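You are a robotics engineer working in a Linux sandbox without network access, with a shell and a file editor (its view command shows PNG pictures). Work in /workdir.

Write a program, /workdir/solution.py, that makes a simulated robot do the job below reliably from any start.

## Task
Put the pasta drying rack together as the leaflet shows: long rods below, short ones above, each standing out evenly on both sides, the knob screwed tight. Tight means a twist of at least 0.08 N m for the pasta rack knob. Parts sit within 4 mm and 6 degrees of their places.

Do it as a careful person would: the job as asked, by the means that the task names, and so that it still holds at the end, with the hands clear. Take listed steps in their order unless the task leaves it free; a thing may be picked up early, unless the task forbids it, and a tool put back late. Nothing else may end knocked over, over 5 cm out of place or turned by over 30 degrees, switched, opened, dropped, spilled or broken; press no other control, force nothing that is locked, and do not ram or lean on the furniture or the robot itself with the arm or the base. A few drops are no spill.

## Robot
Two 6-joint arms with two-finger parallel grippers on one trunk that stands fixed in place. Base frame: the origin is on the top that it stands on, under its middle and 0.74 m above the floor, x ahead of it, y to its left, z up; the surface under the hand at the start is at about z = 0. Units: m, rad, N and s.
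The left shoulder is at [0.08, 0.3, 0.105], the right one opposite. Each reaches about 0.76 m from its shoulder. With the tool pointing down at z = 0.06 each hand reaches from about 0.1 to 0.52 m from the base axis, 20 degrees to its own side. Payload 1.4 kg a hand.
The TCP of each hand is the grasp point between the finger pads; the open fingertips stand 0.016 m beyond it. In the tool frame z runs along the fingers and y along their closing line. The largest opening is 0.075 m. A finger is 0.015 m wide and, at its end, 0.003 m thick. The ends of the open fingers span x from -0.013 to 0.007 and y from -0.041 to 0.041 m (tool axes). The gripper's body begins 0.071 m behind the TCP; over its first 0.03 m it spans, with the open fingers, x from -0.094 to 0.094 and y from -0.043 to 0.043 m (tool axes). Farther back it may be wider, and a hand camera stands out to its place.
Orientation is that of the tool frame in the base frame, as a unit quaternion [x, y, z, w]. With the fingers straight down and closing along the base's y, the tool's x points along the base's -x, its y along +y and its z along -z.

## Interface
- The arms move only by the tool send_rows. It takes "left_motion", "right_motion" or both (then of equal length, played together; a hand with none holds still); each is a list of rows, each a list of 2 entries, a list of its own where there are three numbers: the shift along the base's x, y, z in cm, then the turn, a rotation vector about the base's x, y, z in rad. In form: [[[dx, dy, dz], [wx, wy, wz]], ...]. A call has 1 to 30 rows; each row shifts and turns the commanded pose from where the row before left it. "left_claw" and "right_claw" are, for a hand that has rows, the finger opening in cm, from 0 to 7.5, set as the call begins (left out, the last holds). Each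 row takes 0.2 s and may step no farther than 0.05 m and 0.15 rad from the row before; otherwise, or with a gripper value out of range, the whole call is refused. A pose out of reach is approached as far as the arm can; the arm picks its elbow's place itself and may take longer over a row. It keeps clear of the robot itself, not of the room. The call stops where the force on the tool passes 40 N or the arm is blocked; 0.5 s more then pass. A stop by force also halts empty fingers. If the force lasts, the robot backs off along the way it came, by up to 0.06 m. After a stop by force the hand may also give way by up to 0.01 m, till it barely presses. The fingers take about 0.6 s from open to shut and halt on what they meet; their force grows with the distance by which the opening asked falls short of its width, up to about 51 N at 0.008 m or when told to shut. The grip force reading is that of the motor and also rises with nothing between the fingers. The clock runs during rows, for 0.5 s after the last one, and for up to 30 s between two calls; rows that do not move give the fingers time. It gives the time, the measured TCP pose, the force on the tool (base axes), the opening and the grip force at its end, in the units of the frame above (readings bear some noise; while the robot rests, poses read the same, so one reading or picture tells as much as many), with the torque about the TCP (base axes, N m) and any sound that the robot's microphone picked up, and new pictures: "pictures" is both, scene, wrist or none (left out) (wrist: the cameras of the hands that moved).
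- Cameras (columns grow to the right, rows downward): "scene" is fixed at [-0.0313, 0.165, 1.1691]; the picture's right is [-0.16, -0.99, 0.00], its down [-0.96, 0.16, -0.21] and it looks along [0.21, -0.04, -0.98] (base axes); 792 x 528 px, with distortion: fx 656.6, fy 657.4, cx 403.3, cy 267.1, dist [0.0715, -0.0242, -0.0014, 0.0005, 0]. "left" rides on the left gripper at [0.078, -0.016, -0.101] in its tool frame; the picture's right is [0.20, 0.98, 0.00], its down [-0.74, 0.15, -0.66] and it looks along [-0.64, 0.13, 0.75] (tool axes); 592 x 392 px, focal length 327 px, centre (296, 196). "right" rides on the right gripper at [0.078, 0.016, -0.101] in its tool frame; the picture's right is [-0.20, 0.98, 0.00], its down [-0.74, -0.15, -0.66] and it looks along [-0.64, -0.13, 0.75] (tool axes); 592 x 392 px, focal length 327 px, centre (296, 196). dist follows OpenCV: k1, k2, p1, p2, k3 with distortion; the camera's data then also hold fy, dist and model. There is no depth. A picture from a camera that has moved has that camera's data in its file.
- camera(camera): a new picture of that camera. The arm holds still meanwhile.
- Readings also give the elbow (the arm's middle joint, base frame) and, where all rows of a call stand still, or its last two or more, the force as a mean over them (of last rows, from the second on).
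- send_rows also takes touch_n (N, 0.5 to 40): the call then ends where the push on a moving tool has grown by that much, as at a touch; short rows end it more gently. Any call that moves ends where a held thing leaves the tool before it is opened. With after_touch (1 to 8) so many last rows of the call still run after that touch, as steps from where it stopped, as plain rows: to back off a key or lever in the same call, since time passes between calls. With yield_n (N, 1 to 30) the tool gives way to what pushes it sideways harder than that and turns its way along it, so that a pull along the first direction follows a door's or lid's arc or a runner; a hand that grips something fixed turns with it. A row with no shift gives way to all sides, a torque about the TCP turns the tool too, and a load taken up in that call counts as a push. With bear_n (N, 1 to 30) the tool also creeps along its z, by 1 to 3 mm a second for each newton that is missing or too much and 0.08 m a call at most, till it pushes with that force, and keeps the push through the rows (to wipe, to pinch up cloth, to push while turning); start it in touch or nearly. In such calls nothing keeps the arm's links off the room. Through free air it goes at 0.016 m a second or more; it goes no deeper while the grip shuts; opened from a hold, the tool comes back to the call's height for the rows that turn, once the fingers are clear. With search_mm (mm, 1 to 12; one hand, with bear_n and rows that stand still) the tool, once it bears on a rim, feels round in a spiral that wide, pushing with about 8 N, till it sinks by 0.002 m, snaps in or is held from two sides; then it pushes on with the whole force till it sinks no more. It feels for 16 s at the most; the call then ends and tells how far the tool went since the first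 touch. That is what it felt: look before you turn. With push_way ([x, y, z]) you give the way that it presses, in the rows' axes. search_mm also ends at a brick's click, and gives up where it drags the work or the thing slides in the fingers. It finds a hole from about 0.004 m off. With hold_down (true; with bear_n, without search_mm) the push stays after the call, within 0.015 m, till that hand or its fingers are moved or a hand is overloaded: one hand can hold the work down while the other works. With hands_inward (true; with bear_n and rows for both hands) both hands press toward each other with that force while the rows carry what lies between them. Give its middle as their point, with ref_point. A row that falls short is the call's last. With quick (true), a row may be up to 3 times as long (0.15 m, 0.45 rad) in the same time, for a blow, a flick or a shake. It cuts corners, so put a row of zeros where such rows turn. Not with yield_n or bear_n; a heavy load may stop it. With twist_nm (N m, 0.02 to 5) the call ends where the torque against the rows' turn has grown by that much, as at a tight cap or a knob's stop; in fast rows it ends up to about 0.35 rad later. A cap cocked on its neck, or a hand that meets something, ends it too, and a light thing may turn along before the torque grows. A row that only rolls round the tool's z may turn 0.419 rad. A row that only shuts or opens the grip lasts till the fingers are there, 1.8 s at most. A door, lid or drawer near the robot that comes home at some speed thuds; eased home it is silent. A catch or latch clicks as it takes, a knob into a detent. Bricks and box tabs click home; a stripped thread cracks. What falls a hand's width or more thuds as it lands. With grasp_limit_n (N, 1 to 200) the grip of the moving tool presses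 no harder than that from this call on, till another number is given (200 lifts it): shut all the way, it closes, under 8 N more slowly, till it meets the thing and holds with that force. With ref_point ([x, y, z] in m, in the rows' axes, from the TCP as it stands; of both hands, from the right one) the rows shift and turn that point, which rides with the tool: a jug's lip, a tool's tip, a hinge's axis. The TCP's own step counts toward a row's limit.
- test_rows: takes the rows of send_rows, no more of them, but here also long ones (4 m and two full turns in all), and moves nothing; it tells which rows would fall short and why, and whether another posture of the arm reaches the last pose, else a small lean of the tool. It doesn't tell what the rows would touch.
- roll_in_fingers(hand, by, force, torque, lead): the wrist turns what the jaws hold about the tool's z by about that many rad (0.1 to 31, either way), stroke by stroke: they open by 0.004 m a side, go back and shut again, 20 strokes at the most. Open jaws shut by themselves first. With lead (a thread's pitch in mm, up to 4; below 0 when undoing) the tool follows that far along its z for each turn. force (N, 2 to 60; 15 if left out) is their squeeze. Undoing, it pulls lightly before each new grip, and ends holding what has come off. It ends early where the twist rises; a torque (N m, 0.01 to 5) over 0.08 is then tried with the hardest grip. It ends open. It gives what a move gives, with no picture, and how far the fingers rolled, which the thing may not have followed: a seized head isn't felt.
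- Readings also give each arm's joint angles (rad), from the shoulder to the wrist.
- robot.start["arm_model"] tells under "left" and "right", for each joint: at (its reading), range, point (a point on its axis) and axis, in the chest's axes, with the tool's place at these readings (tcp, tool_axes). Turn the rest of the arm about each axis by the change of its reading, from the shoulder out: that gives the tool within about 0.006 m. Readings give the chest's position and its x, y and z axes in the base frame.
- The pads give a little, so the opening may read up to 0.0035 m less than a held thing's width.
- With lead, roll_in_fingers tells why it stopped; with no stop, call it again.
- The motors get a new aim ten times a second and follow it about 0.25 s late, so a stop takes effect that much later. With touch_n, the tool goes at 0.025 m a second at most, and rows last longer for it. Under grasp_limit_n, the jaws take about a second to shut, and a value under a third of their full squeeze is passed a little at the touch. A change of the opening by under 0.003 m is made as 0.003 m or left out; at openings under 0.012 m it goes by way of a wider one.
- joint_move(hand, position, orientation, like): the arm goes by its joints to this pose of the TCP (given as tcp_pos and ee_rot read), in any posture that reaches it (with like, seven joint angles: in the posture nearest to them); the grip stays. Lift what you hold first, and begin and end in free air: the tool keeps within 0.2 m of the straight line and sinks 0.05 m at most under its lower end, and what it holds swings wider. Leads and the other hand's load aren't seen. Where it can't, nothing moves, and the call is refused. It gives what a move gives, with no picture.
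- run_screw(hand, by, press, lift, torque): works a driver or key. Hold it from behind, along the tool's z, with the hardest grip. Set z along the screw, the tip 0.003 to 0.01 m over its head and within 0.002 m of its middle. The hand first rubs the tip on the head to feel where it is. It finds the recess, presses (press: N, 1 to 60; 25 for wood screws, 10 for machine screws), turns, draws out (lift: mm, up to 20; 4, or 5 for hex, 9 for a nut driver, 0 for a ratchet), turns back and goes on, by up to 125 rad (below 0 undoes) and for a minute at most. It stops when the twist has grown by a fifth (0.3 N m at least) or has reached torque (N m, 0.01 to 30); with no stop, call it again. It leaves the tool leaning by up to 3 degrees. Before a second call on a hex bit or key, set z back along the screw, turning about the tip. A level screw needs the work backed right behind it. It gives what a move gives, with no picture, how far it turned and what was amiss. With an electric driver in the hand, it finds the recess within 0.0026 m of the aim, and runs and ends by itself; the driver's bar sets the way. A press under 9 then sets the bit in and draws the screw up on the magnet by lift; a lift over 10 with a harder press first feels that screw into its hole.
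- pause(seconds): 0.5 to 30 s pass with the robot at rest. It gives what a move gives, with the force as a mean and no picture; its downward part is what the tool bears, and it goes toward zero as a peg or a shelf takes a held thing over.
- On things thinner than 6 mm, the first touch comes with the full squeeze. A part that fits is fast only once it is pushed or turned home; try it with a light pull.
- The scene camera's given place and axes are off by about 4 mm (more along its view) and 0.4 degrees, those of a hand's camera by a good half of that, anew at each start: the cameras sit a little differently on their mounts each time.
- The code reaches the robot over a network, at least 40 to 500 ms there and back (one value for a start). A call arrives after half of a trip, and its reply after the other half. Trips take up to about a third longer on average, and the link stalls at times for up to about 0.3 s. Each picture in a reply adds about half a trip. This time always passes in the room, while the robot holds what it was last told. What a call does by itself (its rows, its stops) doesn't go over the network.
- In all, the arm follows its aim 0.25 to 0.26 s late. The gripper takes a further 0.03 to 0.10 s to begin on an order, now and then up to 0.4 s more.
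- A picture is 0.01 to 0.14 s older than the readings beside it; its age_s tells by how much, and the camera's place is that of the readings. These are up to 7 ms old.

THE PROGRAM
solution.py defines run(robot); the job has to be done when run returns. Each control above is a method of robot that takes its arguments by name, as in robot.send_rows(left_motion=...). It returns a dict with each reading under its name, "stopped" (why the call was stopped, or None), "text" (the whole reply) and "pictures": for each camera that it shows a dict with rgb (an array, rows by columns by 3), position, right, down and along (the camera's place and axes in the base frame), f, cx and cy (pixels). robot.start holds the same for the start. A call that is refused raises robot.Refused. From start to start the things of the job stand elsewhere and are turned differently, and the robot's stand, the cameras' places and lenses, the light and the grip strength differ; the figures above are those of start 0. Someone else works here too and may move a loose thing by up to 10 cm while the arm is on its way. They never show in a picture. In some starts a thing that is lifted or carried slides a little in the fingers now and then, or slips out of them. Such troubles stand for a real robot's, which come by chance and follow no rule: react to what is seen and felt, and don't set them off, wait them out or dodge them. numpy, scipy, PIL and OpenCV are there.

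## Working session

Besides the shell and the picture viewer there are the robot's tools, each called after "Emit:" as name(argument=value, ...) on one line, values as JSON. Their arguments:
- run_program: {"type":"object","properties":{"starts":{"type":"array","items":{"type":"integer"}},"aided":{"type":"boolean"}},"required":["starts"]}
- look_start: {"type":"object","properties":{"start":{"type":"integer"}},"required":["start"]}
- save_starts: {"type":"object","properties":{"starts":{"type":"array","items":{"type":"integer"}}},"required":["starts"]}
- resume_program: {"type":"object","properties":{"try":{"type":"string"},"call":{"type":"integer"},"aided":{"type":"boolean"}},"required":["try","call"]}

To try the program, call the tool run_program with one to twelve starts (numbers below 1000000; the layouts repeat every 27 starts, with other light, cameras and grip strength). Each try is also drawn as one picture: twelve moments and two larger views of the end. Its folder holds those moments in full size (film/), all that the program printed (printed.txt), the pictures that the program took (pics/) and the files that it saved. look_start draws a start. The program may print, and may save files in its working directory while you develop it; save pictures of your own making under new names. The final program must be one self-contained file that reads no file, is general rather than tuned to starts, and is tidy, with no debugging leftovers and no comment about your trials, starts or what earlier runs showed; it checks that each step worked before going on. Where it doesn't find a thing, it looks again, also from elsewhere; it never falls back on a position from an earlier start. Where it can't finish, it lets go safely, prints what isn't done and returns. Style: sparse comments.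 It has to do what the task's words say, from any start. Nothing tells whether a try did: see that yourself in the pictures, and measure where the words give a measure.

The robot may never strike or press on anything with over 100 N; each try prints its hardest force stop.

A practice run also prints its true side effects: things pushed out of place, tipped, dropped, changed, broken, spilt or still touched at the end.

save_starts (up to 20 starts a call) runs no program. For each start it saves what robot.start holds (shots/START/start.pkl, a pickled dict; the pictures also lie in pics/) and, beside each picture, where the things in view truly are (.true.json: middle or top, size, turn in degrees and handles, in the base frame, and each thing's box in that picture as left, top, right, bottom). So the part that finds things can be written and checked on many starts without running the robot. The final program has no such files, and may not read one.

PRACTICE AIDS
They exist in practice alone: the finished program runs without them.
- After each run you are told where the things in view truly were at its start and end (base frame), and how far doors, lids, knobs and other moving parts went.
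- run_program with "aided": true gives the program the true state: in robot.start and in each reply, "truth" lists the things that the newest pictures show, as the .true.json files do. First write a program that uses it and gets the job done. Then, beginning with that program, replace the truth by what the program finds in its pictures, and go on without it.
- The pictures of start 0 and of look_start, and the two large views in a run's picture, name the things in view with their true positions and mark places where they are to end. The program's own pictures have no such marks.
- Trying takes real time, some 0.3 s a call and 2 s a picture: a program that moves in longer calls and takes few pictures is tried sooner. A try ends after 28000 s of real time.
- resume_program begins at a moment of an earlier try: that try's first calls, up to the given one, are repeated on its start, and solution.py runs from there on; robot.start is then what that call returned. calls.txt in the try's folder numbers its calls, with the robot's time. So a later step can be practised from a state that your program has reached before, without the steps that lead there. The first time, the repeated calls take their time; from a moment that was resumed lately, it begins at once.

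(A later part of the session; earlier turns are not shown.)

View /workdir/dev/m0.png

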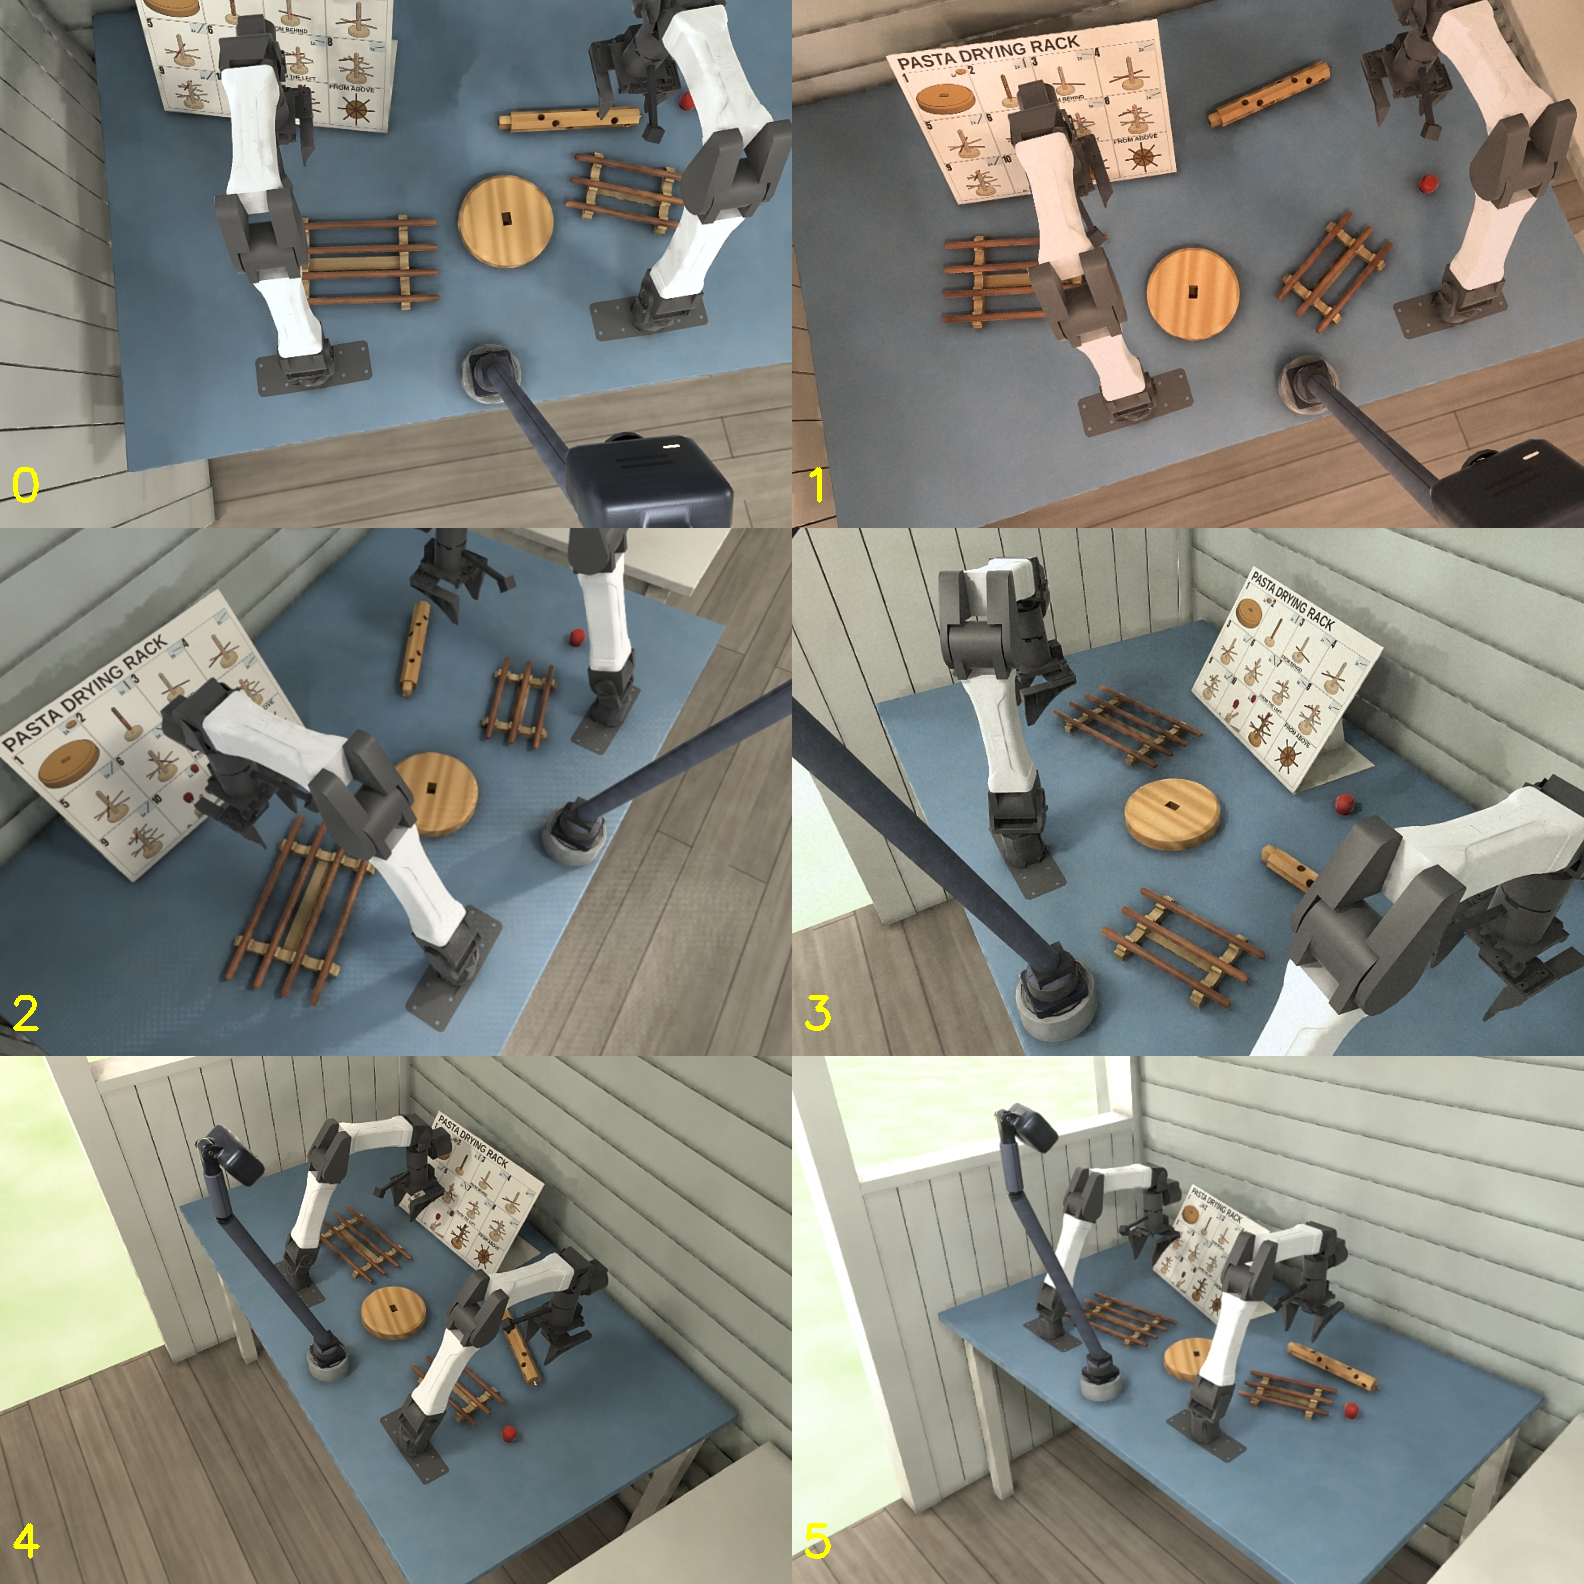

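View /workdir/dev/m1.png

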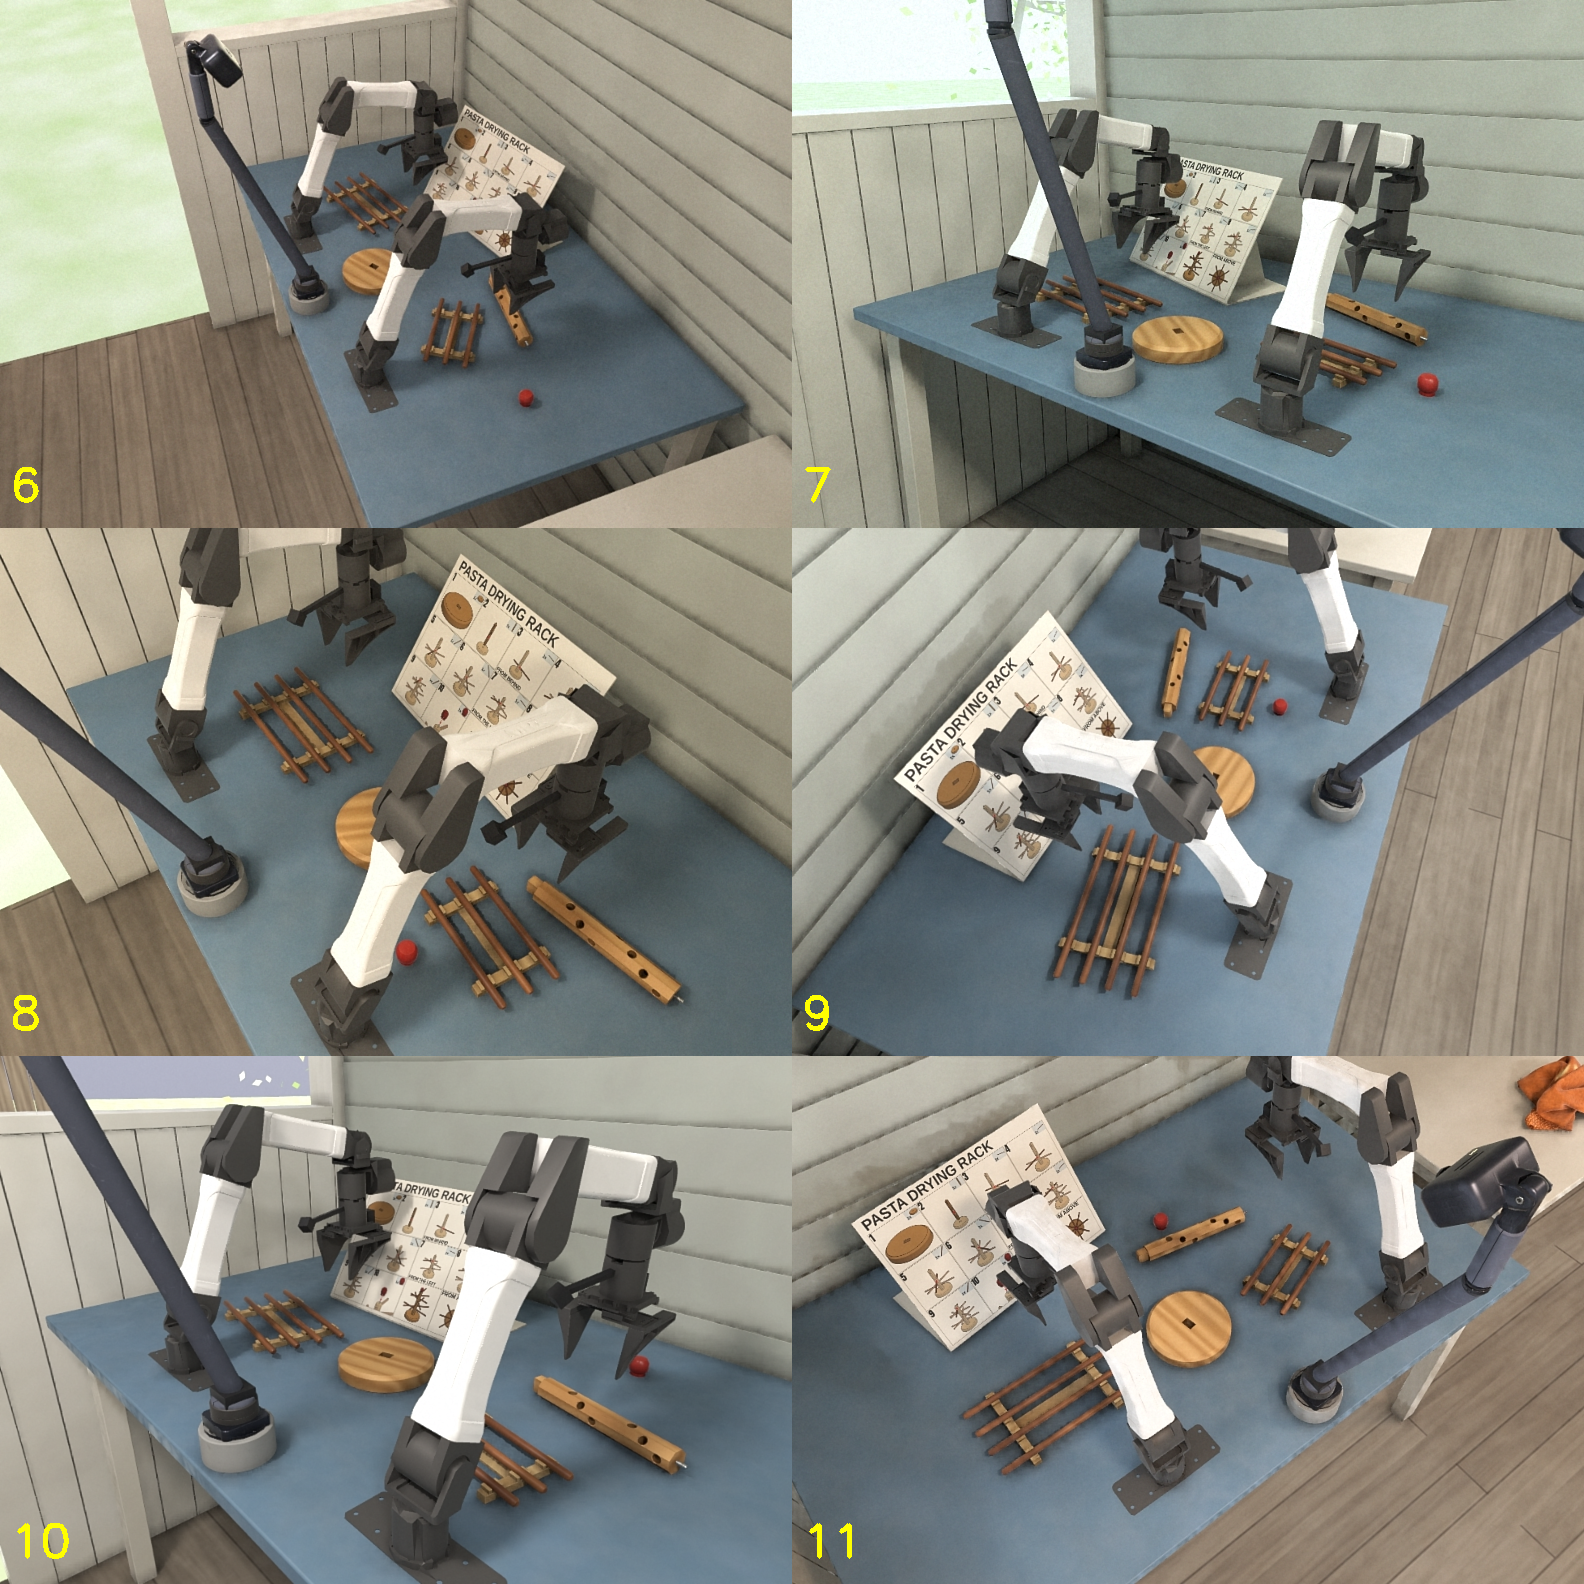

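View /workdir/dev/m3.png

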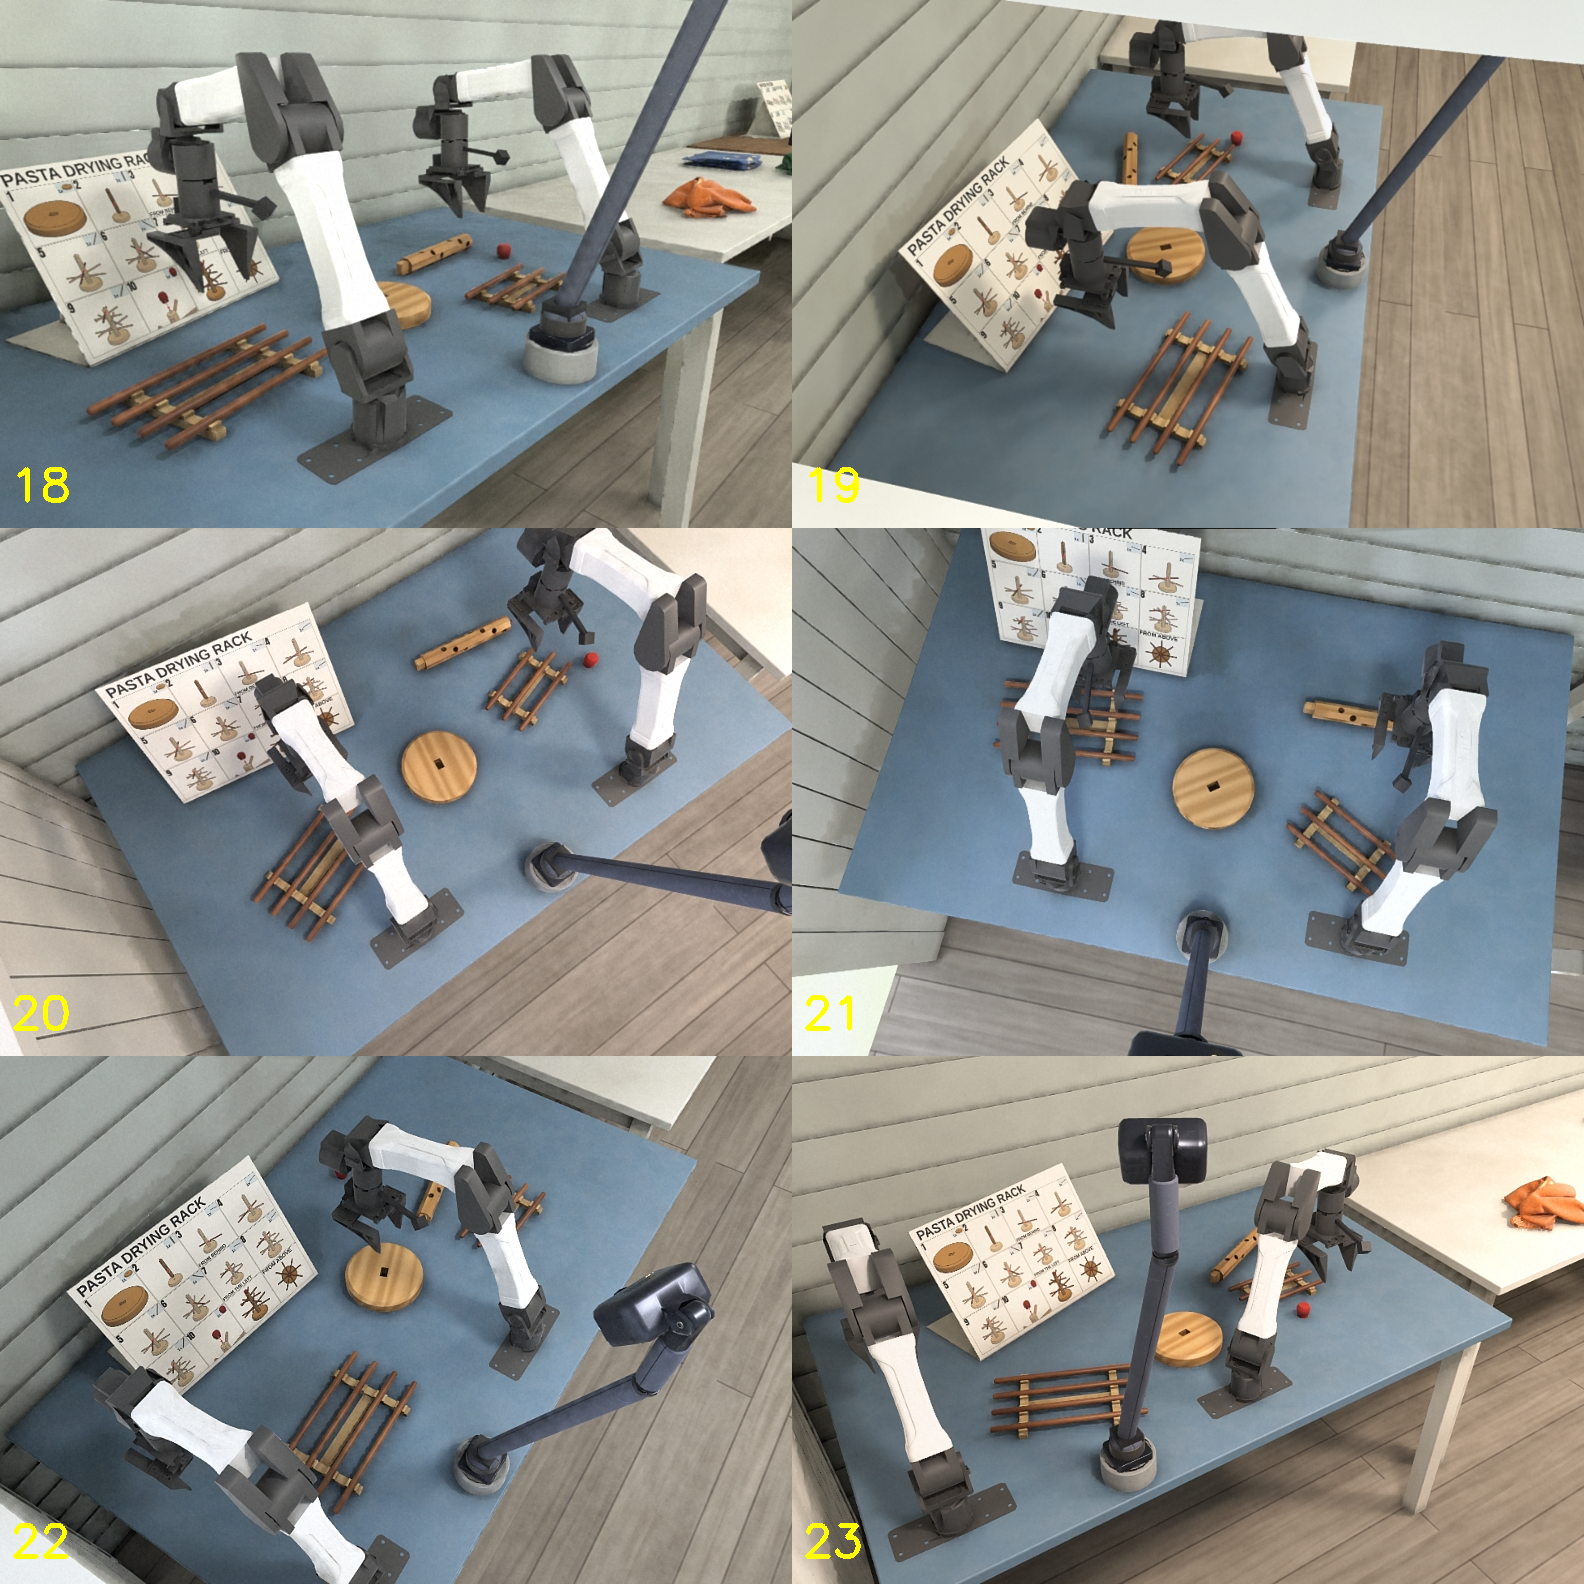

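```bash
cd /workdir; cat > dev/base0.py <<'E'
import numpy as np, cv2, pickle, os
from scipy.spatial.transform import Rotation as Rot
np.set_printoptions(precision=4, suppress=True, linewidth=160)
def rv(v): return Rot.from_rotvec(v).as_matrix()
def logr(R): return Rot.from_matrix(R).as_rotvec()
DOWN=np.diag([-1.,1,-1])
def tool(head,tilt=0,roll=0):
    return rv([0,0,np.radians(head)])@rv([np.radians(roll),0,0])@rv([0,-np.radians(tilt),0])@DOWN
class Arm:
    def __init__(s,robot,h):
        s.r=robot; s.h=h; s.last=robot.start
        s.cp,s.cR=s.pose()
    def pose(s):
        return np.array(s.last[s.h+'_tcp_pos']),Rot.from_quat(s.last[s.h+'_ee_rot']).as_matrix()
    def rows(s,rows,claw=None,**k):
        k[s.h+'_motion']=rows
        if claw is not None: k[s.h+'_claw']=claw
        s.last=s.r.send_rows(**k)
        if s.last['stopped']: print('STOP',s.last['stopped'])
        return s.last
    def go(s,p,R=None,v=0.03,w=0.12,**k):
        if R is None: R=s.cR
        p=np.array(p,float)
        d=p-s.cp; r=logr(R@s.cR.T)
        n=int(max(1,np.ceil(max(np.linalg.norm(d)/v,np.linalg.norm(r)/w))))
        m=n
        while m>0:
            o=s.rows([[list(d*100/n),list(r/n)]]*min(m,30),**k); m-=30
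        s.cp,s.cR=p,R
        return o
    def show(s,tag=''):
        p,R=s.pose()
        print(tag,s.h,'p',p,'err mm',(p-s.cp)*1000,'deg',np.degrees(logr(R@s.cR.T)).round(2),'F',s.last[s.h+'_contact_force'],'q',s.last[s.h+'_joint angles'])
LOG=[]
def snap(robot,c,tag=''):
    o=robot.camera(camera=c); o['tag']=tag; LOG.append(o); return o
def dump(): pickle.dump(LOG,open('log.pkl','wb'))
E
cat dev/base0.py > solution.py; cat >> solution.py <<'E'
def run(robot):
    L=Arm(robot,'left'); R=Arm(robot,'right')
    print(os.getcwd())
    L.show()
    o=L.go([0.36,0.2,0.2],tool(-20,20)); L.show(); print(o['text']); print(o.keys())
    for i in range(3):
        L.go(L.cp); L.show('zero')
    L.go([0.44,0.1,0.2],tool(-25,15)); L.show()
    o=snap(robot,'left'); print(o['text'], o.keys())
    for p,hd in (([0.53,0.1,0.17],-10),([0.50,0.1,0.09],-10),([0.52,-0.08,0.17],-20),([0.48,-0.08,0.1],-20)):
        L.go(p,tool(hd,25)); L.show(); snap(robot,'left')
    L.go([0.36,0.2,0.2],tool(-20,20)); L.show()
    for ax in range(3):
        for sg in (1,-1):
            for i in range(8):
                d=np.zeros(3); d[ax]=0.002*sg
                L.go(L.cp+d); L.show(f'ax{ax} {sg}')
    R.go([0.39,-0.264,0.09],tool(0,0)); R.show(); snap(robot,'right')
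    R.go([0.39,-0.264,0.06],tool(0,-25)); R.show(); snap(robot,'right')
    R.go([0.41,-0.4,0.12],tool(0,0)); R.show()
    R.go([0.43,-0.558,0.1],tool(-20,-15)); R.show(); snap(robot,'right')
    R.go([0.43,-0.558,0.06],tool(-20,-25)); R.show(); snap(robot,'right')
    snap(robot,'scene')
    print(robot.test_rows(right_motion=[[[0,0,20],[0,0,0]]])['text'])
    dump()
E
```

```text
(no output)
```

Emit:
run_program(starts=[22], aided=true)

```text
start 22: the program ran to its end; ended at 60 s after 74 calls; force stops 0; side effects: none; picture: runs/004_start22/film.png
truly, at the start (base frame, m): pasta rack foot middle [0.39, -0.264, 0.015], turned -66.0 degrees; pasta rack post middle [0.431, -0.558, 0.017], turned -115.0 degrees; long drying rod middle [0.186, 0.068, 0.018], turned -87.0 degrees; long drying rod middle [0.232, 0.071, 0.018], turned -87.0 degrees; long drying rod middle [0.278, 0.074, 0.018], turned -87.0 degrees; long drying rod middle [0.324, 0.076, 0.018], turned -87.0 degrees; short drying rod middle [0.207, -0.551, 0.018], turned -92.0 degrees; short drying rod middle [0.253, -0.553, 0.018], turned -92.0 degrees; short drying rod middle [0.299, -0.554, 0.018], turned -92.0 degrees; pasta rack knob middle [0.645, -0.463, 0.016], turned -92.0 degrees; long rod rest middle [0.255, 0.072, 0.009], turned -87.0 degrees; short rod rest middle [0.253, -0.553, 0.009], turned -92.0 degrees; pasta rack leaflet middle [0.645, -0.001, 0.133], turned -98.0 degrees
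truly, at the end (base frame, m): pasta rack foot middle [0.39, -0.264, 0.015], turned -66.0 degrees; pasta rack post middle [0.431, -0.558, 0.017], turned -115.0 degrees; long drying rod middle [0.186, 0.068, 0.018], turned -87.0 degrees; long drying rod middle [0.232, 0.071, 0.018], turned -87.0 degrees; long drying rod middle [0.278, 0.074, 0.018], turned -87.0 degrees; long drying rod middle [0.324, 0.076, 0.018], turned -87.0 degrees; short drying rod middle [0.207, -0.551, 0.018], turned -92.0 degrees; short drying rod middle [0.253, -0.553, 0.018], turned -92.0 degrees; short drying rod middle [0.299, -0.554, 0.018], turned -92.0 degrees; pasta rack knob middle [0.645, -0.463, 0.016], turned -92.0 degrees; short rod rest middle [0.253, -0.553, 0.009], turned -92.0 degrees; long rod rest middle [0.255, 0.072, 0.009], turned -87.0 degrees; pasta rack leaflet middle [0.645, -0.001, 0.133], turned -98.0 degrees
left p [0.3403 0.2922 0.175 ] err mm [-19.7  92.2 -39. ] deg [-0.26 -1.02  4.57] F [-0.9, 0.1, -1.0] q [0.012, -0.12, 0.0, 1.738, 1.166, 1.48, -0.241]
ax2 1 left p [0.3399 0.2922 0.1771] err mm [-20.1  92.2 -38.9] deg [-0.26 -1.02  4.57] F [-1.0, 0.3, -1.0] q [0.012, -0.119, 0.0, 1.73, 1.173, 1.48, -0.241]
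ax2 -1 left p [0.34   0.2921 0.177 ] err mm [-20.   92.1 -37. ] deg [-0.28 -1.13  4.58] F [-0.1, 0.3, -0.1] q [0.012, -0.12, 0.0, 1.73, 1.173, 1.48, -0.241]
ax2 -1 left p [0.34   0.2921 0.177 ] err mm [-20.   92.1 -35. ] deg [-0.28 -1.13  4.58] F [0.4, 0.1, 0.4] q [0.012, -0.12, 0.0, 1.73, 1.173, 1.48, -0.241]
ax2 -1 left p [0.34   0.2921 0.176 ] err mm [-20.   92.1 -34. ] deg [-0.26 -1.02  4.57] F [0.5, -0.4, 0.9] q [0.012, -0.12, 0.0, 1.735, 1.169, 1.48, -0.241]
ax2 -1 left p [0.3395 0.292  0.173 ] err mm [-20.5  92.  -35. ] deg [-0.15 -0.9   4.72] F [1.0, 0.2, 0.9] q [0.012, -0.12, 0.0, 1.745, 1.161, 1.48, -0.241]
ax2 -1 left p [0.3396 0.2919 0.171 ] err mm [-20.4  91.9 -35. ] deg [-0.13 -0.79  4.72] F [2.7, 0.3, 0.7] q [0.012, -0.12, 0.0, 1.754, 1.154, 1.482, -0.241]
ax2 -1 left p [0.3392 0.292  0.1677] err mm [-20.8  92.  -36.3] deg [-0.18 -0.55  4.58] F [-1.0, 1.0, 0.5] q [0.012, -0.12, 0.0, 1.766, 1.147, 1.48, -0.241]
ax2 -1 left p [0.3398 0.2922 0.166 ] err mm [-20.2  92.2 -36. ] deg [-0.2  -0.66  4.58] F [1.0, 0.4, 0.8] q [0.012, -0.12, 0.0, 1.773, 1.138, 1.48, -0.241]
ax2 -1 left p [0.3395 0.2921 0.1632] err mm [-20.5  92.1 -36.8] deg [-0.18 -0.55  4.58] F [2.1, 0.5, 0.9] q [0.012, -0.12, 0.0, 1.785, 1.129, 1.482, -0.241]
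 right p [ 0.391  -0.2643  0.0882] err mm [ 1.  -0.3 -1.8] deg [0.46 0.92 0.23] F [4.6, 0.1, 0.6] q [0.091, 0.424, 0.0, 1.457, 1.274, 1.56, 0.089]
 right p [ 0.3895 -0.2648  0.072 ] err mm [-0.5 -0.8 12. ] deg [-0.34 -9.71  0.07] F [-2.6, 0.2, -0.5] q [0.087, 0.677, 0.0, 1.208, 1.524, 1.555, 0.086]
 right p [ 0.4089 -0.4005  0.1274] err mm [-1.1 -0.5  7.4] deg [-0.23 -8.02  0.  ] F [2.8, -0.4, 0.4] q [-0.264, 0.394, 0.0, 1.326, 1.285, 1.538, -0.26]
 right p [ 0.42   -0.4789  0.1209] err mm [-10.   79.1  20.9] deg [ -3.45 -17.02   9.45] F [-1.4, 2.0, -1.4] q [-0.445, 0.703, 0.0, 0.883, 1.524, 1.541, -0.265]
 right p [ 0.4198 -0.4792  0.1121] err mm [-10.2  78.8  52.1] deg [ -5.59 -25.25   9.24] F [-1.1, 0.9, 0.1] q [-0.443, 0.724, 0.0, 0.885, 1.524, 1.546, -0.264]
right hand would fall short: row 1 (row 1: joint 4 at its end (1 is at the shoulder); short by 0.198 m and 0.0 rad; no clear posture reaches the last pose from here)
```

```bash
cd /workdir/runs/004_start22; ls . pics; cut -c1-330 printed.txt | head -90; head -5 calls.txt | cut -c1-400
```

```text
.:
calls.txt
film
film.png
log.pkl
pics
printed.txt
solution.py

pics:
000_left.json
000_left.png
000_right.json
000_right.png
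000_scene.json
000_scene.png
007_left.json
007_left.png
009_left.json
009_left.png
011_left.json
011_left.png
013_left.json
013_left.png
016_left.json
016_left.png
074_right.json
074_right.png
076_right.json
076_right.png
080_right.json
080_right.png
082_right.json
082_right.png
083_scene.json
083_scene.png
/workdir/runs/004_start22
 left p [0.3946 0.2942 0.1155] err mm [0. 0. 0.] deg [0. 0. 0.] F [0.6, 0.1, 0.1] q [0.009, 0.438, 0.0, 1.33, 1.396, 1.559, 0.012]
 left p [0.361  0.2008 0.1991] err mm [ 1.   0.8 -0.9] deg [-0.27  0.65  0.28] F [1.8, 0.2, 1.4] q [0.312, 0.063, 0.0, 1.459, 1.281, 1.552, -0.026]
time_s: 1.6
left_tcp_pos: [0.361, 0.2008, 0.1991]
left_ee_rot: [0.168, 0.971, -0.033, 0.166]
left_contact_force: [1.8, 0.2, 1.4]
left_torque: [0.0, 0.06, 0.0]
left_gripper_width: 0.0751
left_gripper_force: 0.1
left_joint angles: [0.312, 0.063, 0.0, 1.459, 1.281, 1.552, -0.026]
left_elbow: [0.0951, 0.2892, 0.369]
right_tcp_pos: [0.3978, -0.2946, 0.1201]
right_ee_rot: [0.001, 1.0, 0.006, -0.013]
right_contact_force: [-0.6, 0.1, 0.6]
right_torque: [0.0, 0.03, -0.01]
right_gripper_width: 0.0751
right_gripper_force: 0.1
right_joint angles: [0.009, 0.457, 0.0, 1.285, 1.426, 1.559, 0.01]
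right_elbow: [0.1959, -0.299, 0.3419]
left joints allow a turn about the tool's z of: [2.094, -2.094]
chest position: [-0.0001, -0.0001, 0.1051]
chest axes: [[1.0, 0.0, 0.0], [0.0, 1.0, 0.0], [0.0, 0.0, 1.0]]
dict_keys(['stopped', 'text', 'time_s', 'left_tcp_pos', 'left_ee_rot', 'left_contact_force', 'left_torque', 'left_gripper_width', 'left_gripper_force', 'left_joint angles', 'left_elbow', 'right_tcp_pos', 'right_ee_rot', 'right_contact_force', 'right_torque', 'right_gripper_width', 'right_gripper_force', 'right_joint angles', 'ri
zero left p [0.3609 0.2006 0.199 ] err mm [ 0.9  0.6 -1. ] deg [-0.36  0.78  0.26] F [2.2, -0.3, 1.8] q [0.312, 0.063, 0.0, 1.459, 1.281, 1.552, -0.026]
zero left p [0.3608 0.2006 0.199 ] err mm [ 0.8  0.6 -1. ] deg [-0.36  0.78  0.26] F [1.9, -0.6, 0.8] q [0.312, 0.063, 0.0, 1.459, 1.281, 1.552, -0.026]
zero left p [0.3608 0.2006 0.199 ] err mm [ 0.8  0.6 -1. ] deg [-0.35  0.77  0.15] F [1.2, -0.2, 0.4] q [0.312, 0.063, 0.0, 1.459, 1.281, 1.552, -0.026]
 left p [0.4271 0.1151 0.2019] err mm [-12.9  15.1   1.9] deg [-0.9  -1.16  0.56] F [0.8, 0.6, -0.2] q [0.464, 0.569, 0.0, 0.757, 1.529, 1.576, 0.038]
taken dict_keys(['stopped', 'text', 'taken', 'truth', 'pictures', 'tag'])
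 left p [0.5139 0.1138 0.1716] err mm [-16.1  13.8   1.6] deg [-0.36 -0.61 -0.29] F [-4.8, 1.9, -3.1] q [0.401, 0.754, 0.0, 0.604, 1.346, 1.662, 0.202]
 left p [0.4887 0.1158 0.0817] err mm [-11.3  15.8  -8.3] deg [-0.16  0.21  0.21] F [1.5, -0.2, 0.1] q [0.421, 0.539, 0.0, 1.325, 0.859, 1.672, 0.229]
 left p [0.4973 0.0146 0.1212] err mm [-22.7  94.6 -48.8] deg [0.75 1.01 4.71] F [2.6, -1.9, -0.7] q [0.599, 1.023, 0.0, 0.305, 1.421, 1.709, 0.3]
 left p [0.4609 0.0125 0.0613] err mm [-19.1  92.5 -38.7] deg [-0.74 -1.01  4.45] F [2.7, -1.8, -0.1] q [0.644, 0.644, 0.0, 1.241, 0.824, 1.726, 0.342]
 left p [0.3423 0.2919 0.1597] err mm [-17.7  91.9 -40.3] deg [ 0.37 -0.88  5.15] F [-1.6, -0.3, -1.7] q [0.021, -0.117, 0.0, 1.798, 1.107, 1.499, -0.227]
ax0 1 left p [0.3424 0.2924 0.1599] err mm [-19.6  92.4 -40.1] deg [ 0.46 -0.89  5.28] F [-0.4, -0.3, -1.6] q [0.019, -0.117, 0.0, 1.796, 1.108, 1.499, -0.227]
ax0 1 left p [0.3436 0.2926 0.1615] err mm [-20.4  92.6 -38.5] deg [ 0.53 -1.25  5.2 ] F [-1.1, -0.3, -1.4] q [0.019, -0.117, 0.0, 1.791, 1.108, 1.499, -0.227]
ax0 1 left p [0.3447 0.293  0.1623] err mm [-21.3  93.  -37.7] deg [ 0.51 -1.36  5.2 ] F [-2.1, -0.4, -0.1] q [0.017, -0.113, 0.0, 1.785, 1.108, 1.499, -0.229]
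ax0 1 left p [0.3462 0.2929 0.1622] err mm [-21.8  92.9 -37.8] deg [ 0.51 -1.36  5.2 ] F [-1.4, -1.0, -0.9] q [0.017, -0.108, 0.0, 1.78, 1.108, 1.499, -0.229]
ax0 1 left p [0.3484 0.2929 0.1628] err mm [-21.6  92.9 -37.2] deg [ 0.51 -1.36  5.2 ] F [-2.1, -0.1, -0.7] q [0.017, -0.099, 0.0, 1.77, 1.11, 1.499, -0.229]
ax0 1 left p [0.3501 0.2928 0.1631] err mm [-21.9  92.8 -36.9] deg [ 0.51 -1.36  5.2 ] F [-1.1, -0.3, -2.3] q [0.017, -0.093, 0.0, 1.763, 1.11, 1.499, -0.229]
ax0 1 left p [0.3526 0.2927 0.1632] err mm [-21.4  92.7 -36.8] deg [ 0.53 -1.25  5.2 ] F [-1.7, 0.4, -1.1] q [0.017, -0.082, 0.0, 1.752, 1.11, 1.499, -0.229]
ax0 1 left p [0.354 0.293 0.163] err mm [-22.  93. -37.] deg [ 0.51 -1.25  5.31] F [-1.5, 0.0, -1.3] q [0.017, -0.077, 0.0, 1.747, 1.11, 1.499, -0.229]
ax0 -1 left p [0.354  0.2929 0.1631] err mm [-20.   92.9 -36.9] deg [ 0.51 -1.25  5.31] F [-1.4, -0.5, -1.6] q [0.017, -0.077, 0.0, 1.749, 1.11, 1.499, -0.229]
ax0 -1 left p [0.3539 0.2929 0.1631] err mm [-18.1  92.9 -36.9] deg [ 0.51 -1.25  5.31] F [0.2, -0.5, -0.6] q [0.017, -0.077, 0.0, 1.749, 1.11, 1.499, -0.229]
ax0 -1 left p [0.3536 0.293  0.1633] err mm [-16.4  93.  -36.7] deg [ 0.51 -1.36  5.2 ] F [1.6, -0.3, 0.4] q [0.017, -0.08, 0.0, 1.751, 1.11, 1.497, -0.23]
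ax0 -1 left p [0.3516 0.2931 0.1629] err mm [-16.4  93.1 -37.1] deg [ 0.51 -1.36  5.2 ] F [1.5, -1.2, 1.1] q [0.017, -0.087, 0.0, 1.759, 1.11, 1.497, -0.23]
ax0 -1 left p [0.3505 0.2926 0.1637] err mm [-15.5  92.6 -36.3] deg [ 0.51 -1.36  5.2 ] F [1.5, 0.4, 0.9] q [0.017, -0.093, 0.0, 1.761, 1.11, 1.497, -0.23]
ax0 -1 left p [0.3484 0.2927 0.1636] err mm [-15.6  92.7 -36.4] deg [ 0.51 -1.36  5.2 ] F [0.8, 0.5, 0.4] q [0.017, -0.101, 0.0, 1.77, 1.11, 1.497, -0.23]
ax0 -1 left p [0.3465 0.293  0.1631] err mm [-15.5  93.  -36.9] deg [ 0.51 -1.36  5.2 ] F [1.4, -0.9, 0.3] q [0.017, -0.11, 0.0, 1.778, 1.108, 1.497, -0.23]
ax0 -1 left p [0.3443 0.2929 0.1637] err mm [-15.7  92.9 -36.3] deg [ 0.51 -1.36  5.2 ] F [2.9, -0.4, 1.8] q [0.017, -0.117, 0.0, 1.784, 1.112, 1.497, -0.23]
ax1 1 left p [0.3437 0.294  0.1632] err mm [-16.3  92.  -36.8] deg [ 0.51 -1.36  5.2 ] F [0.4, -0.4, 1.3] q [0.012, -0.119, 0.0, 1.785, 1.112, 1.496, -0.234]
ax1 1 left p [0.343  0.2959 0.1631] err mm [-17.   91.9 -36.9] deg [ 0.4  -1.23  5.29] F [1.0, -0.4, 0.8] q [0.005, -0.119, 0.0, 1.785, 1.115, 1.494, -0.239]
ax1 1 left p [0.3431 0.2979 0.1632] err mm [-16.9  91.9 -36.8] deg [ 0.42 -1.23  5.18] F [0.0, 0.3, 0.0] q [-0.002, -0.119, 0.0, 1.785, 1.115, 1.491, -0.248]
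ax1 1 left p [0.343  0.3001 0.1631] err mm [-17.   92.1 -36.9] deg [ 0.51 -1.36  5.2 ] F [-0.4, -0.7, 0.0] q [-0.01, -0.119, 0.0, 1.785, 1.115, 1.489, -0.255]
ax1 1 left p [0.3431 0.3025 0.1634] err mm [-16.9  92.5 -36.6] deg [ 0.51 -1.36  5.2 ] F [1.8, -0.9, 1.5] q [-0.019, -0.119, 0.0, 1.785, 1.115, 1.485, -0.264]
ax1 1 left p [0.3432 0.3042 0.1635] err mm [-16.8  92.2 -36.5] deg [ 0.51 -1.36  5.2 ] F [2.3, -0.8, 0.3] q [-0.026, -0.119, 0.0, 1.785, 1.115, 1.484, -0.269]
ax1 1 left p [0.3432 0.3063 0.1634] err mm [-16.8  92.3 -36.6] deg [ 0.51 -1.36  5.2 ] F [1.8, -0.4, 0.5] q [-0.033, -0.119, 0.0, 1.785, 1.115, 1.48, -0.278]
ax1 1 left p [0.3433 0.3084 0.1634] err mm [-16.7  92.4 -36.6] deg [ 0.49 -1.47  5.2 ] F [1.6, -1.0, -1.1] q [-0.04, -0.119, 0.0, 1.785, 1.115, 1.478, -0.283]
ax1 -1 left p [0.3433 0.3079 0.1634] err mm [-16.7  93.9 -36.6] deg [ 0.49 -1.47  5.2 ] F [1.9, -0.3, 0.7] q [-0.038, -0.119, 0.0, 1.785, 1.115, 1.478, -0.283]
ax1 -1 left p [0.3431 0.3069 0.1632] err mm [-16.9  94.9 -36.8] deg [ 0.53 -1.38  5.07] F [1.3, 0.3, 0.2] q [-0.035, -0.119, 0.0, 1.785, 1.115, 1.478, -0.283]
ax1 -1 left p [0.3429 0.3047 0.1632] err mm [-17.1  94.7 -36.8] deg [ 0.46 -1.26  4.94] F [0.7, 0.3, 0.2] q [-0.028, -0.119, 0.0, 1.785, 1.117, 1.48, -0.278]
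ax1 -1 left p [0.3428 0.3021 0.1633] err mm [-17.2  94.1 -36.7] deg [ 0.25 -1.22  4.79] F [1.1, 1.0, -0.3] q [-0.019, -0.119, 0.0, 1.785, 1.117, 1.48, -0.271]
ax1 -1 left p [0.3429 0.2994 0.1633] err mm [-17.1  93.4 -36.7] deg [ 0.14 -1.2   4.77] F [-0.2, 0.6, -0.1] q [-0.01, -0.119, 0.0, 1.785, 1.117, 1.48, -0.262]
ax1 -1 left p [0.3426 0.2979 0.163 ] err mm [-17.4  93.9 -37. ] deg [ 0.16 -1.2   4.66] F [0.8, -0.4, 0.9] q [-0.005, -0.12, 0.0, 1.785, 1.117, 1.48, -0.258]
ax1 -1 left p [0.3425 0.2959 0.1631] err mm [-17.5  93.9 -36.9] deg [-0.06 -1.17  4.62] F [1.3, 0.1, 0.8] q [0.0, -0.12, 0.0, 1.785, 1.117, 1.48, -0.251]
ax1 -1 left p [0.3422 0.2931 0.1633] err mm [-17.8  93.1 -36.7] deg [-0.17 -1.15  4.6 ] F [0.3, 0.8, 1.1] q [0.009, -0.12, 0.0, 1.787, 1.117, 1.48, -0.244]
ax2 1 left p [0.3416 0.2927 0.1631] err mm [-18.4  92.7 -38.9] deg [-0.13 -0.9   4.61] F [1.2, -0.3, -0.6] q [0.01, -0.12, 0.0, 1.785, 1.121, 1.48, -0.243]
ax2 1 left p [0.3403 0.2923 0.1634] err mm [-19.7  92.3 -40.6] deg [-0.2  -0.66  4.58] F [1.9, 1.5, -0.5] q [0.012, -0.12, 0.0, 1.784, 1.127, 1.482, -0.241]
ax2 1 left p [0.3405 0.2921 0.1651] err mm [-19.5  92.1 -40.9] deg [-0.22 -0.77  4.58] F [-0.6, 0.5, -1.7] q [0.012, -0.12, 0.0, 1.777, 1.133, 1.48, -0.241]
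ax2 1 left p [0.3397 0.2924 0.1678] err mm [-20.3  92.4 -40.2] deg [-0.2  -0.66  4.58] F [-0.1, -0.5, -1.3] q [0.01, -0.12, 0.0, 1.768, 1.143, 1.48, -0.241]
ax2 1 left p [0.3398 0.2922 0.1701] err mm [-20.2  92.2 -39.9] deg [-0.22 -0.77  4.58] F [-0.4, 0.7, -2.3] q [0.012, -0.12, 0.0, 1.758, 1.152, 1.48, -0.241]
ax2 1 left p [0.34   0.2923 0.1727] err mm [-20.   92.3 -39.3] deg [-0.26 -1.02  4.57] F [-0.8, -0.2, -1.8] q [0.012, -0.12, 0.0, 1.747, 1.159, 1.48, -0.241]
ax2 1 left p [0.3403 0.2922 0.175 ] err mm [-19.7  92.2 -39. ] deg [-0.26 -1.02  4.57] F [-0.9, 0.1, -1.0] q [0.012, -0.12, 0.0, 1.738, 1.166, 1.48, -0.241]
ax2 1 left p [0.3399 0.2922 0.1771] err mm [-20.1  92.2 -38.9] deg [-0.26 -1.02  4.57] F [-1.0, 0.3, -1.0] q [0.012, -0.119, 0.0, 1.73, 1.173, 1.48, -0.241]
ax2 -1 left p [0.34   0.2921 0.177 ] err mm [-20.   92.1 -37. ] deg [-0.28 -1.13  4.58] F [-0.1, 0.3, -0.1] q [0.012, -0.12, 0.0, 1.73, 1.173, 1.48, -0.241]
ax2 -1 left p [0.34   0.2921 0.177 ] err mm [-20.   92.1 -35. ] deg [-0.28 -1.13  4.58] F [0.4, 0.1, 0.4] q [0.012, -0.12, 0.0, 1.73, 1.173, 1.48, -0.241]
ax2 -1 left p [0.34   0.2921 0.176 ] err mm [-20.   92.1 -34. ] deg [-0.26 -1.02  4.57] F [0.5, -0.4, 0.9] q [0.012, -0.12, 0.0, 1.735, 1.169, 1.48, -0.241]
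ax2 -1 left p [0.3395 0.292  0.173 ] err mm [-20.5  92.  -35. ] deg [-0.15 -0.9   4.72] F [1.0, 0.2, 0.9] q [0.012, -0.12, 0.0, 1.745, 1.161, 1.48, -0.241]
ax2 -1 left p [0.3396 0.2919 0.171 ] err mm [-20.4  91.9 -35. ] deg [-0.13 -0.79  4.72] F [2.7, 0.3, 0.7] q [0.012, -0.12, 0.0, 1.754, 1.154, 1.482, -0.241]
ax2 -1 left p [0.3392 0.292  0.1677] err mm [-20.8  92.  -36.3] deg [-0.18 -0.55  4.58] F [-1.0, 1.0, 0.5] q [0.012, -0.12, 0.0, 1.766, 1.147, 1.48, -0.241]
ax2 -1 left p [0.3398 0.2922 0.166 ] err mm [-20.2  92.2 -36. ] deg [-0.2  -0.66  4.58] F [1.0, 0.4, 0.8] q [0.012, -0.12, 0.0, 1.773, 1.138, 1.48, -0.241]
ax2 -1 left p [0.3395 0.2921 0.1632] err mm [-20.5  92.1 -36.8] deg [-0.18 -0.55  4.58] F [2.1, 0.5, 0.9] q [0.012, -0.12, 0.0, 1.785, 1.129, 1.482, -0.241]
 right p [ 0.391  -0.2643  0.0882] err mm [ 1.  -0.3 -1.8] deg [0.46 0.92 0.23] F [4.6, 0.1, 0.6] q [0.091, 0.424, 0.0, 1.457, 1.274, 1.56, 0.089]
 right p [ 0.3895 -0.2648  0.072 ] err mm [-0.5 -0.8 12. ] deg [-0.34 -9.71  0.07] F [-2.6, 0.2, -0.5] q [0.087, 0.677, 0.0, 1.208, 1.524, 1.555, 0.086]
 right p [ 0.4089 -0.4005  0.1274] err mm [-1.1 -0.5  7.4] deg [-0.23 -8.02  0.  ] F [2.8, -0.4, 0.4] q [-0.264, 0.394, 0.0, 1.326, 1.285, 1.538, -0.26]
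 right p [ 0.42   -0.4789  0.1209] err mm [-10.   79.1  20.9] deg [ -3.45 -17.02   9.45] F [-1.4, 2.0, -1.4] q [-0.445, 0.703, 0.0, 0.883, 1.524, 1.541, -0.265]
 right p [ 0.4198 -0.4792  0.1121] err mm [-10.2  78.8  52.1] deg [ -5.59 -25.25   9.24] F [-1.1, 0.9, 0.1] q [-0.443, 0.724, 0.0, 0.885, 1.524, 1.546, -0.264]
right hand would fall short: row 1 (row 1: joint 4 at its end (1 is at the shoulder); short by 0.198 m and 0.0 rad; no clear posture reaches the last pose from here)
1 1.6 s send_rows
2 2.4 s send_rows
3 3.2 s send_rows
4 4.0 s send_rows
5 5.5 s send_rows
```

```bash
cd /workdir; cat > dev/mont.py <<'E'
import sys,cv2,numpy as np,glob
# mont.py out cols scale rot files...
out,cols,sc,rot=sys.argv[1],int(sys.argv[2]),float(sys.argv[3]),int(sys.argv[4])
ims=[]
for f in sys.argv[5:]:
    im=cv2.imread(f)
    if rot: im=im[::-1,::-1].copy()
    im=cv2.resize(im,(int(592*sc),int(392*sc)),interpolation=cv2.INTER_CUBIC if sc>1 else cv2.INTER_AREA)
    cv2.putText(im,f.split('/')[-1][:-4],(4,16),0,0.5,(0,255,255),1)
    ims.append(im)
while len(ims)%cols: ims.append(np.zeros_like(ims[0]))
cv2.imwrite(out,np.vstack([np.hstack(ims[i:i+cols]) for i in range(0,len(ims),cols)]))
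E
P=runs/004_start22/pics; python3 dev/mont.py dev/v.png 2 1.5 1 $P/009_left.png $P/011_left.png $P/013_left.png $P/016_left.png $P/076_right.png $P/082_right.png
```

```text
(no output)
```

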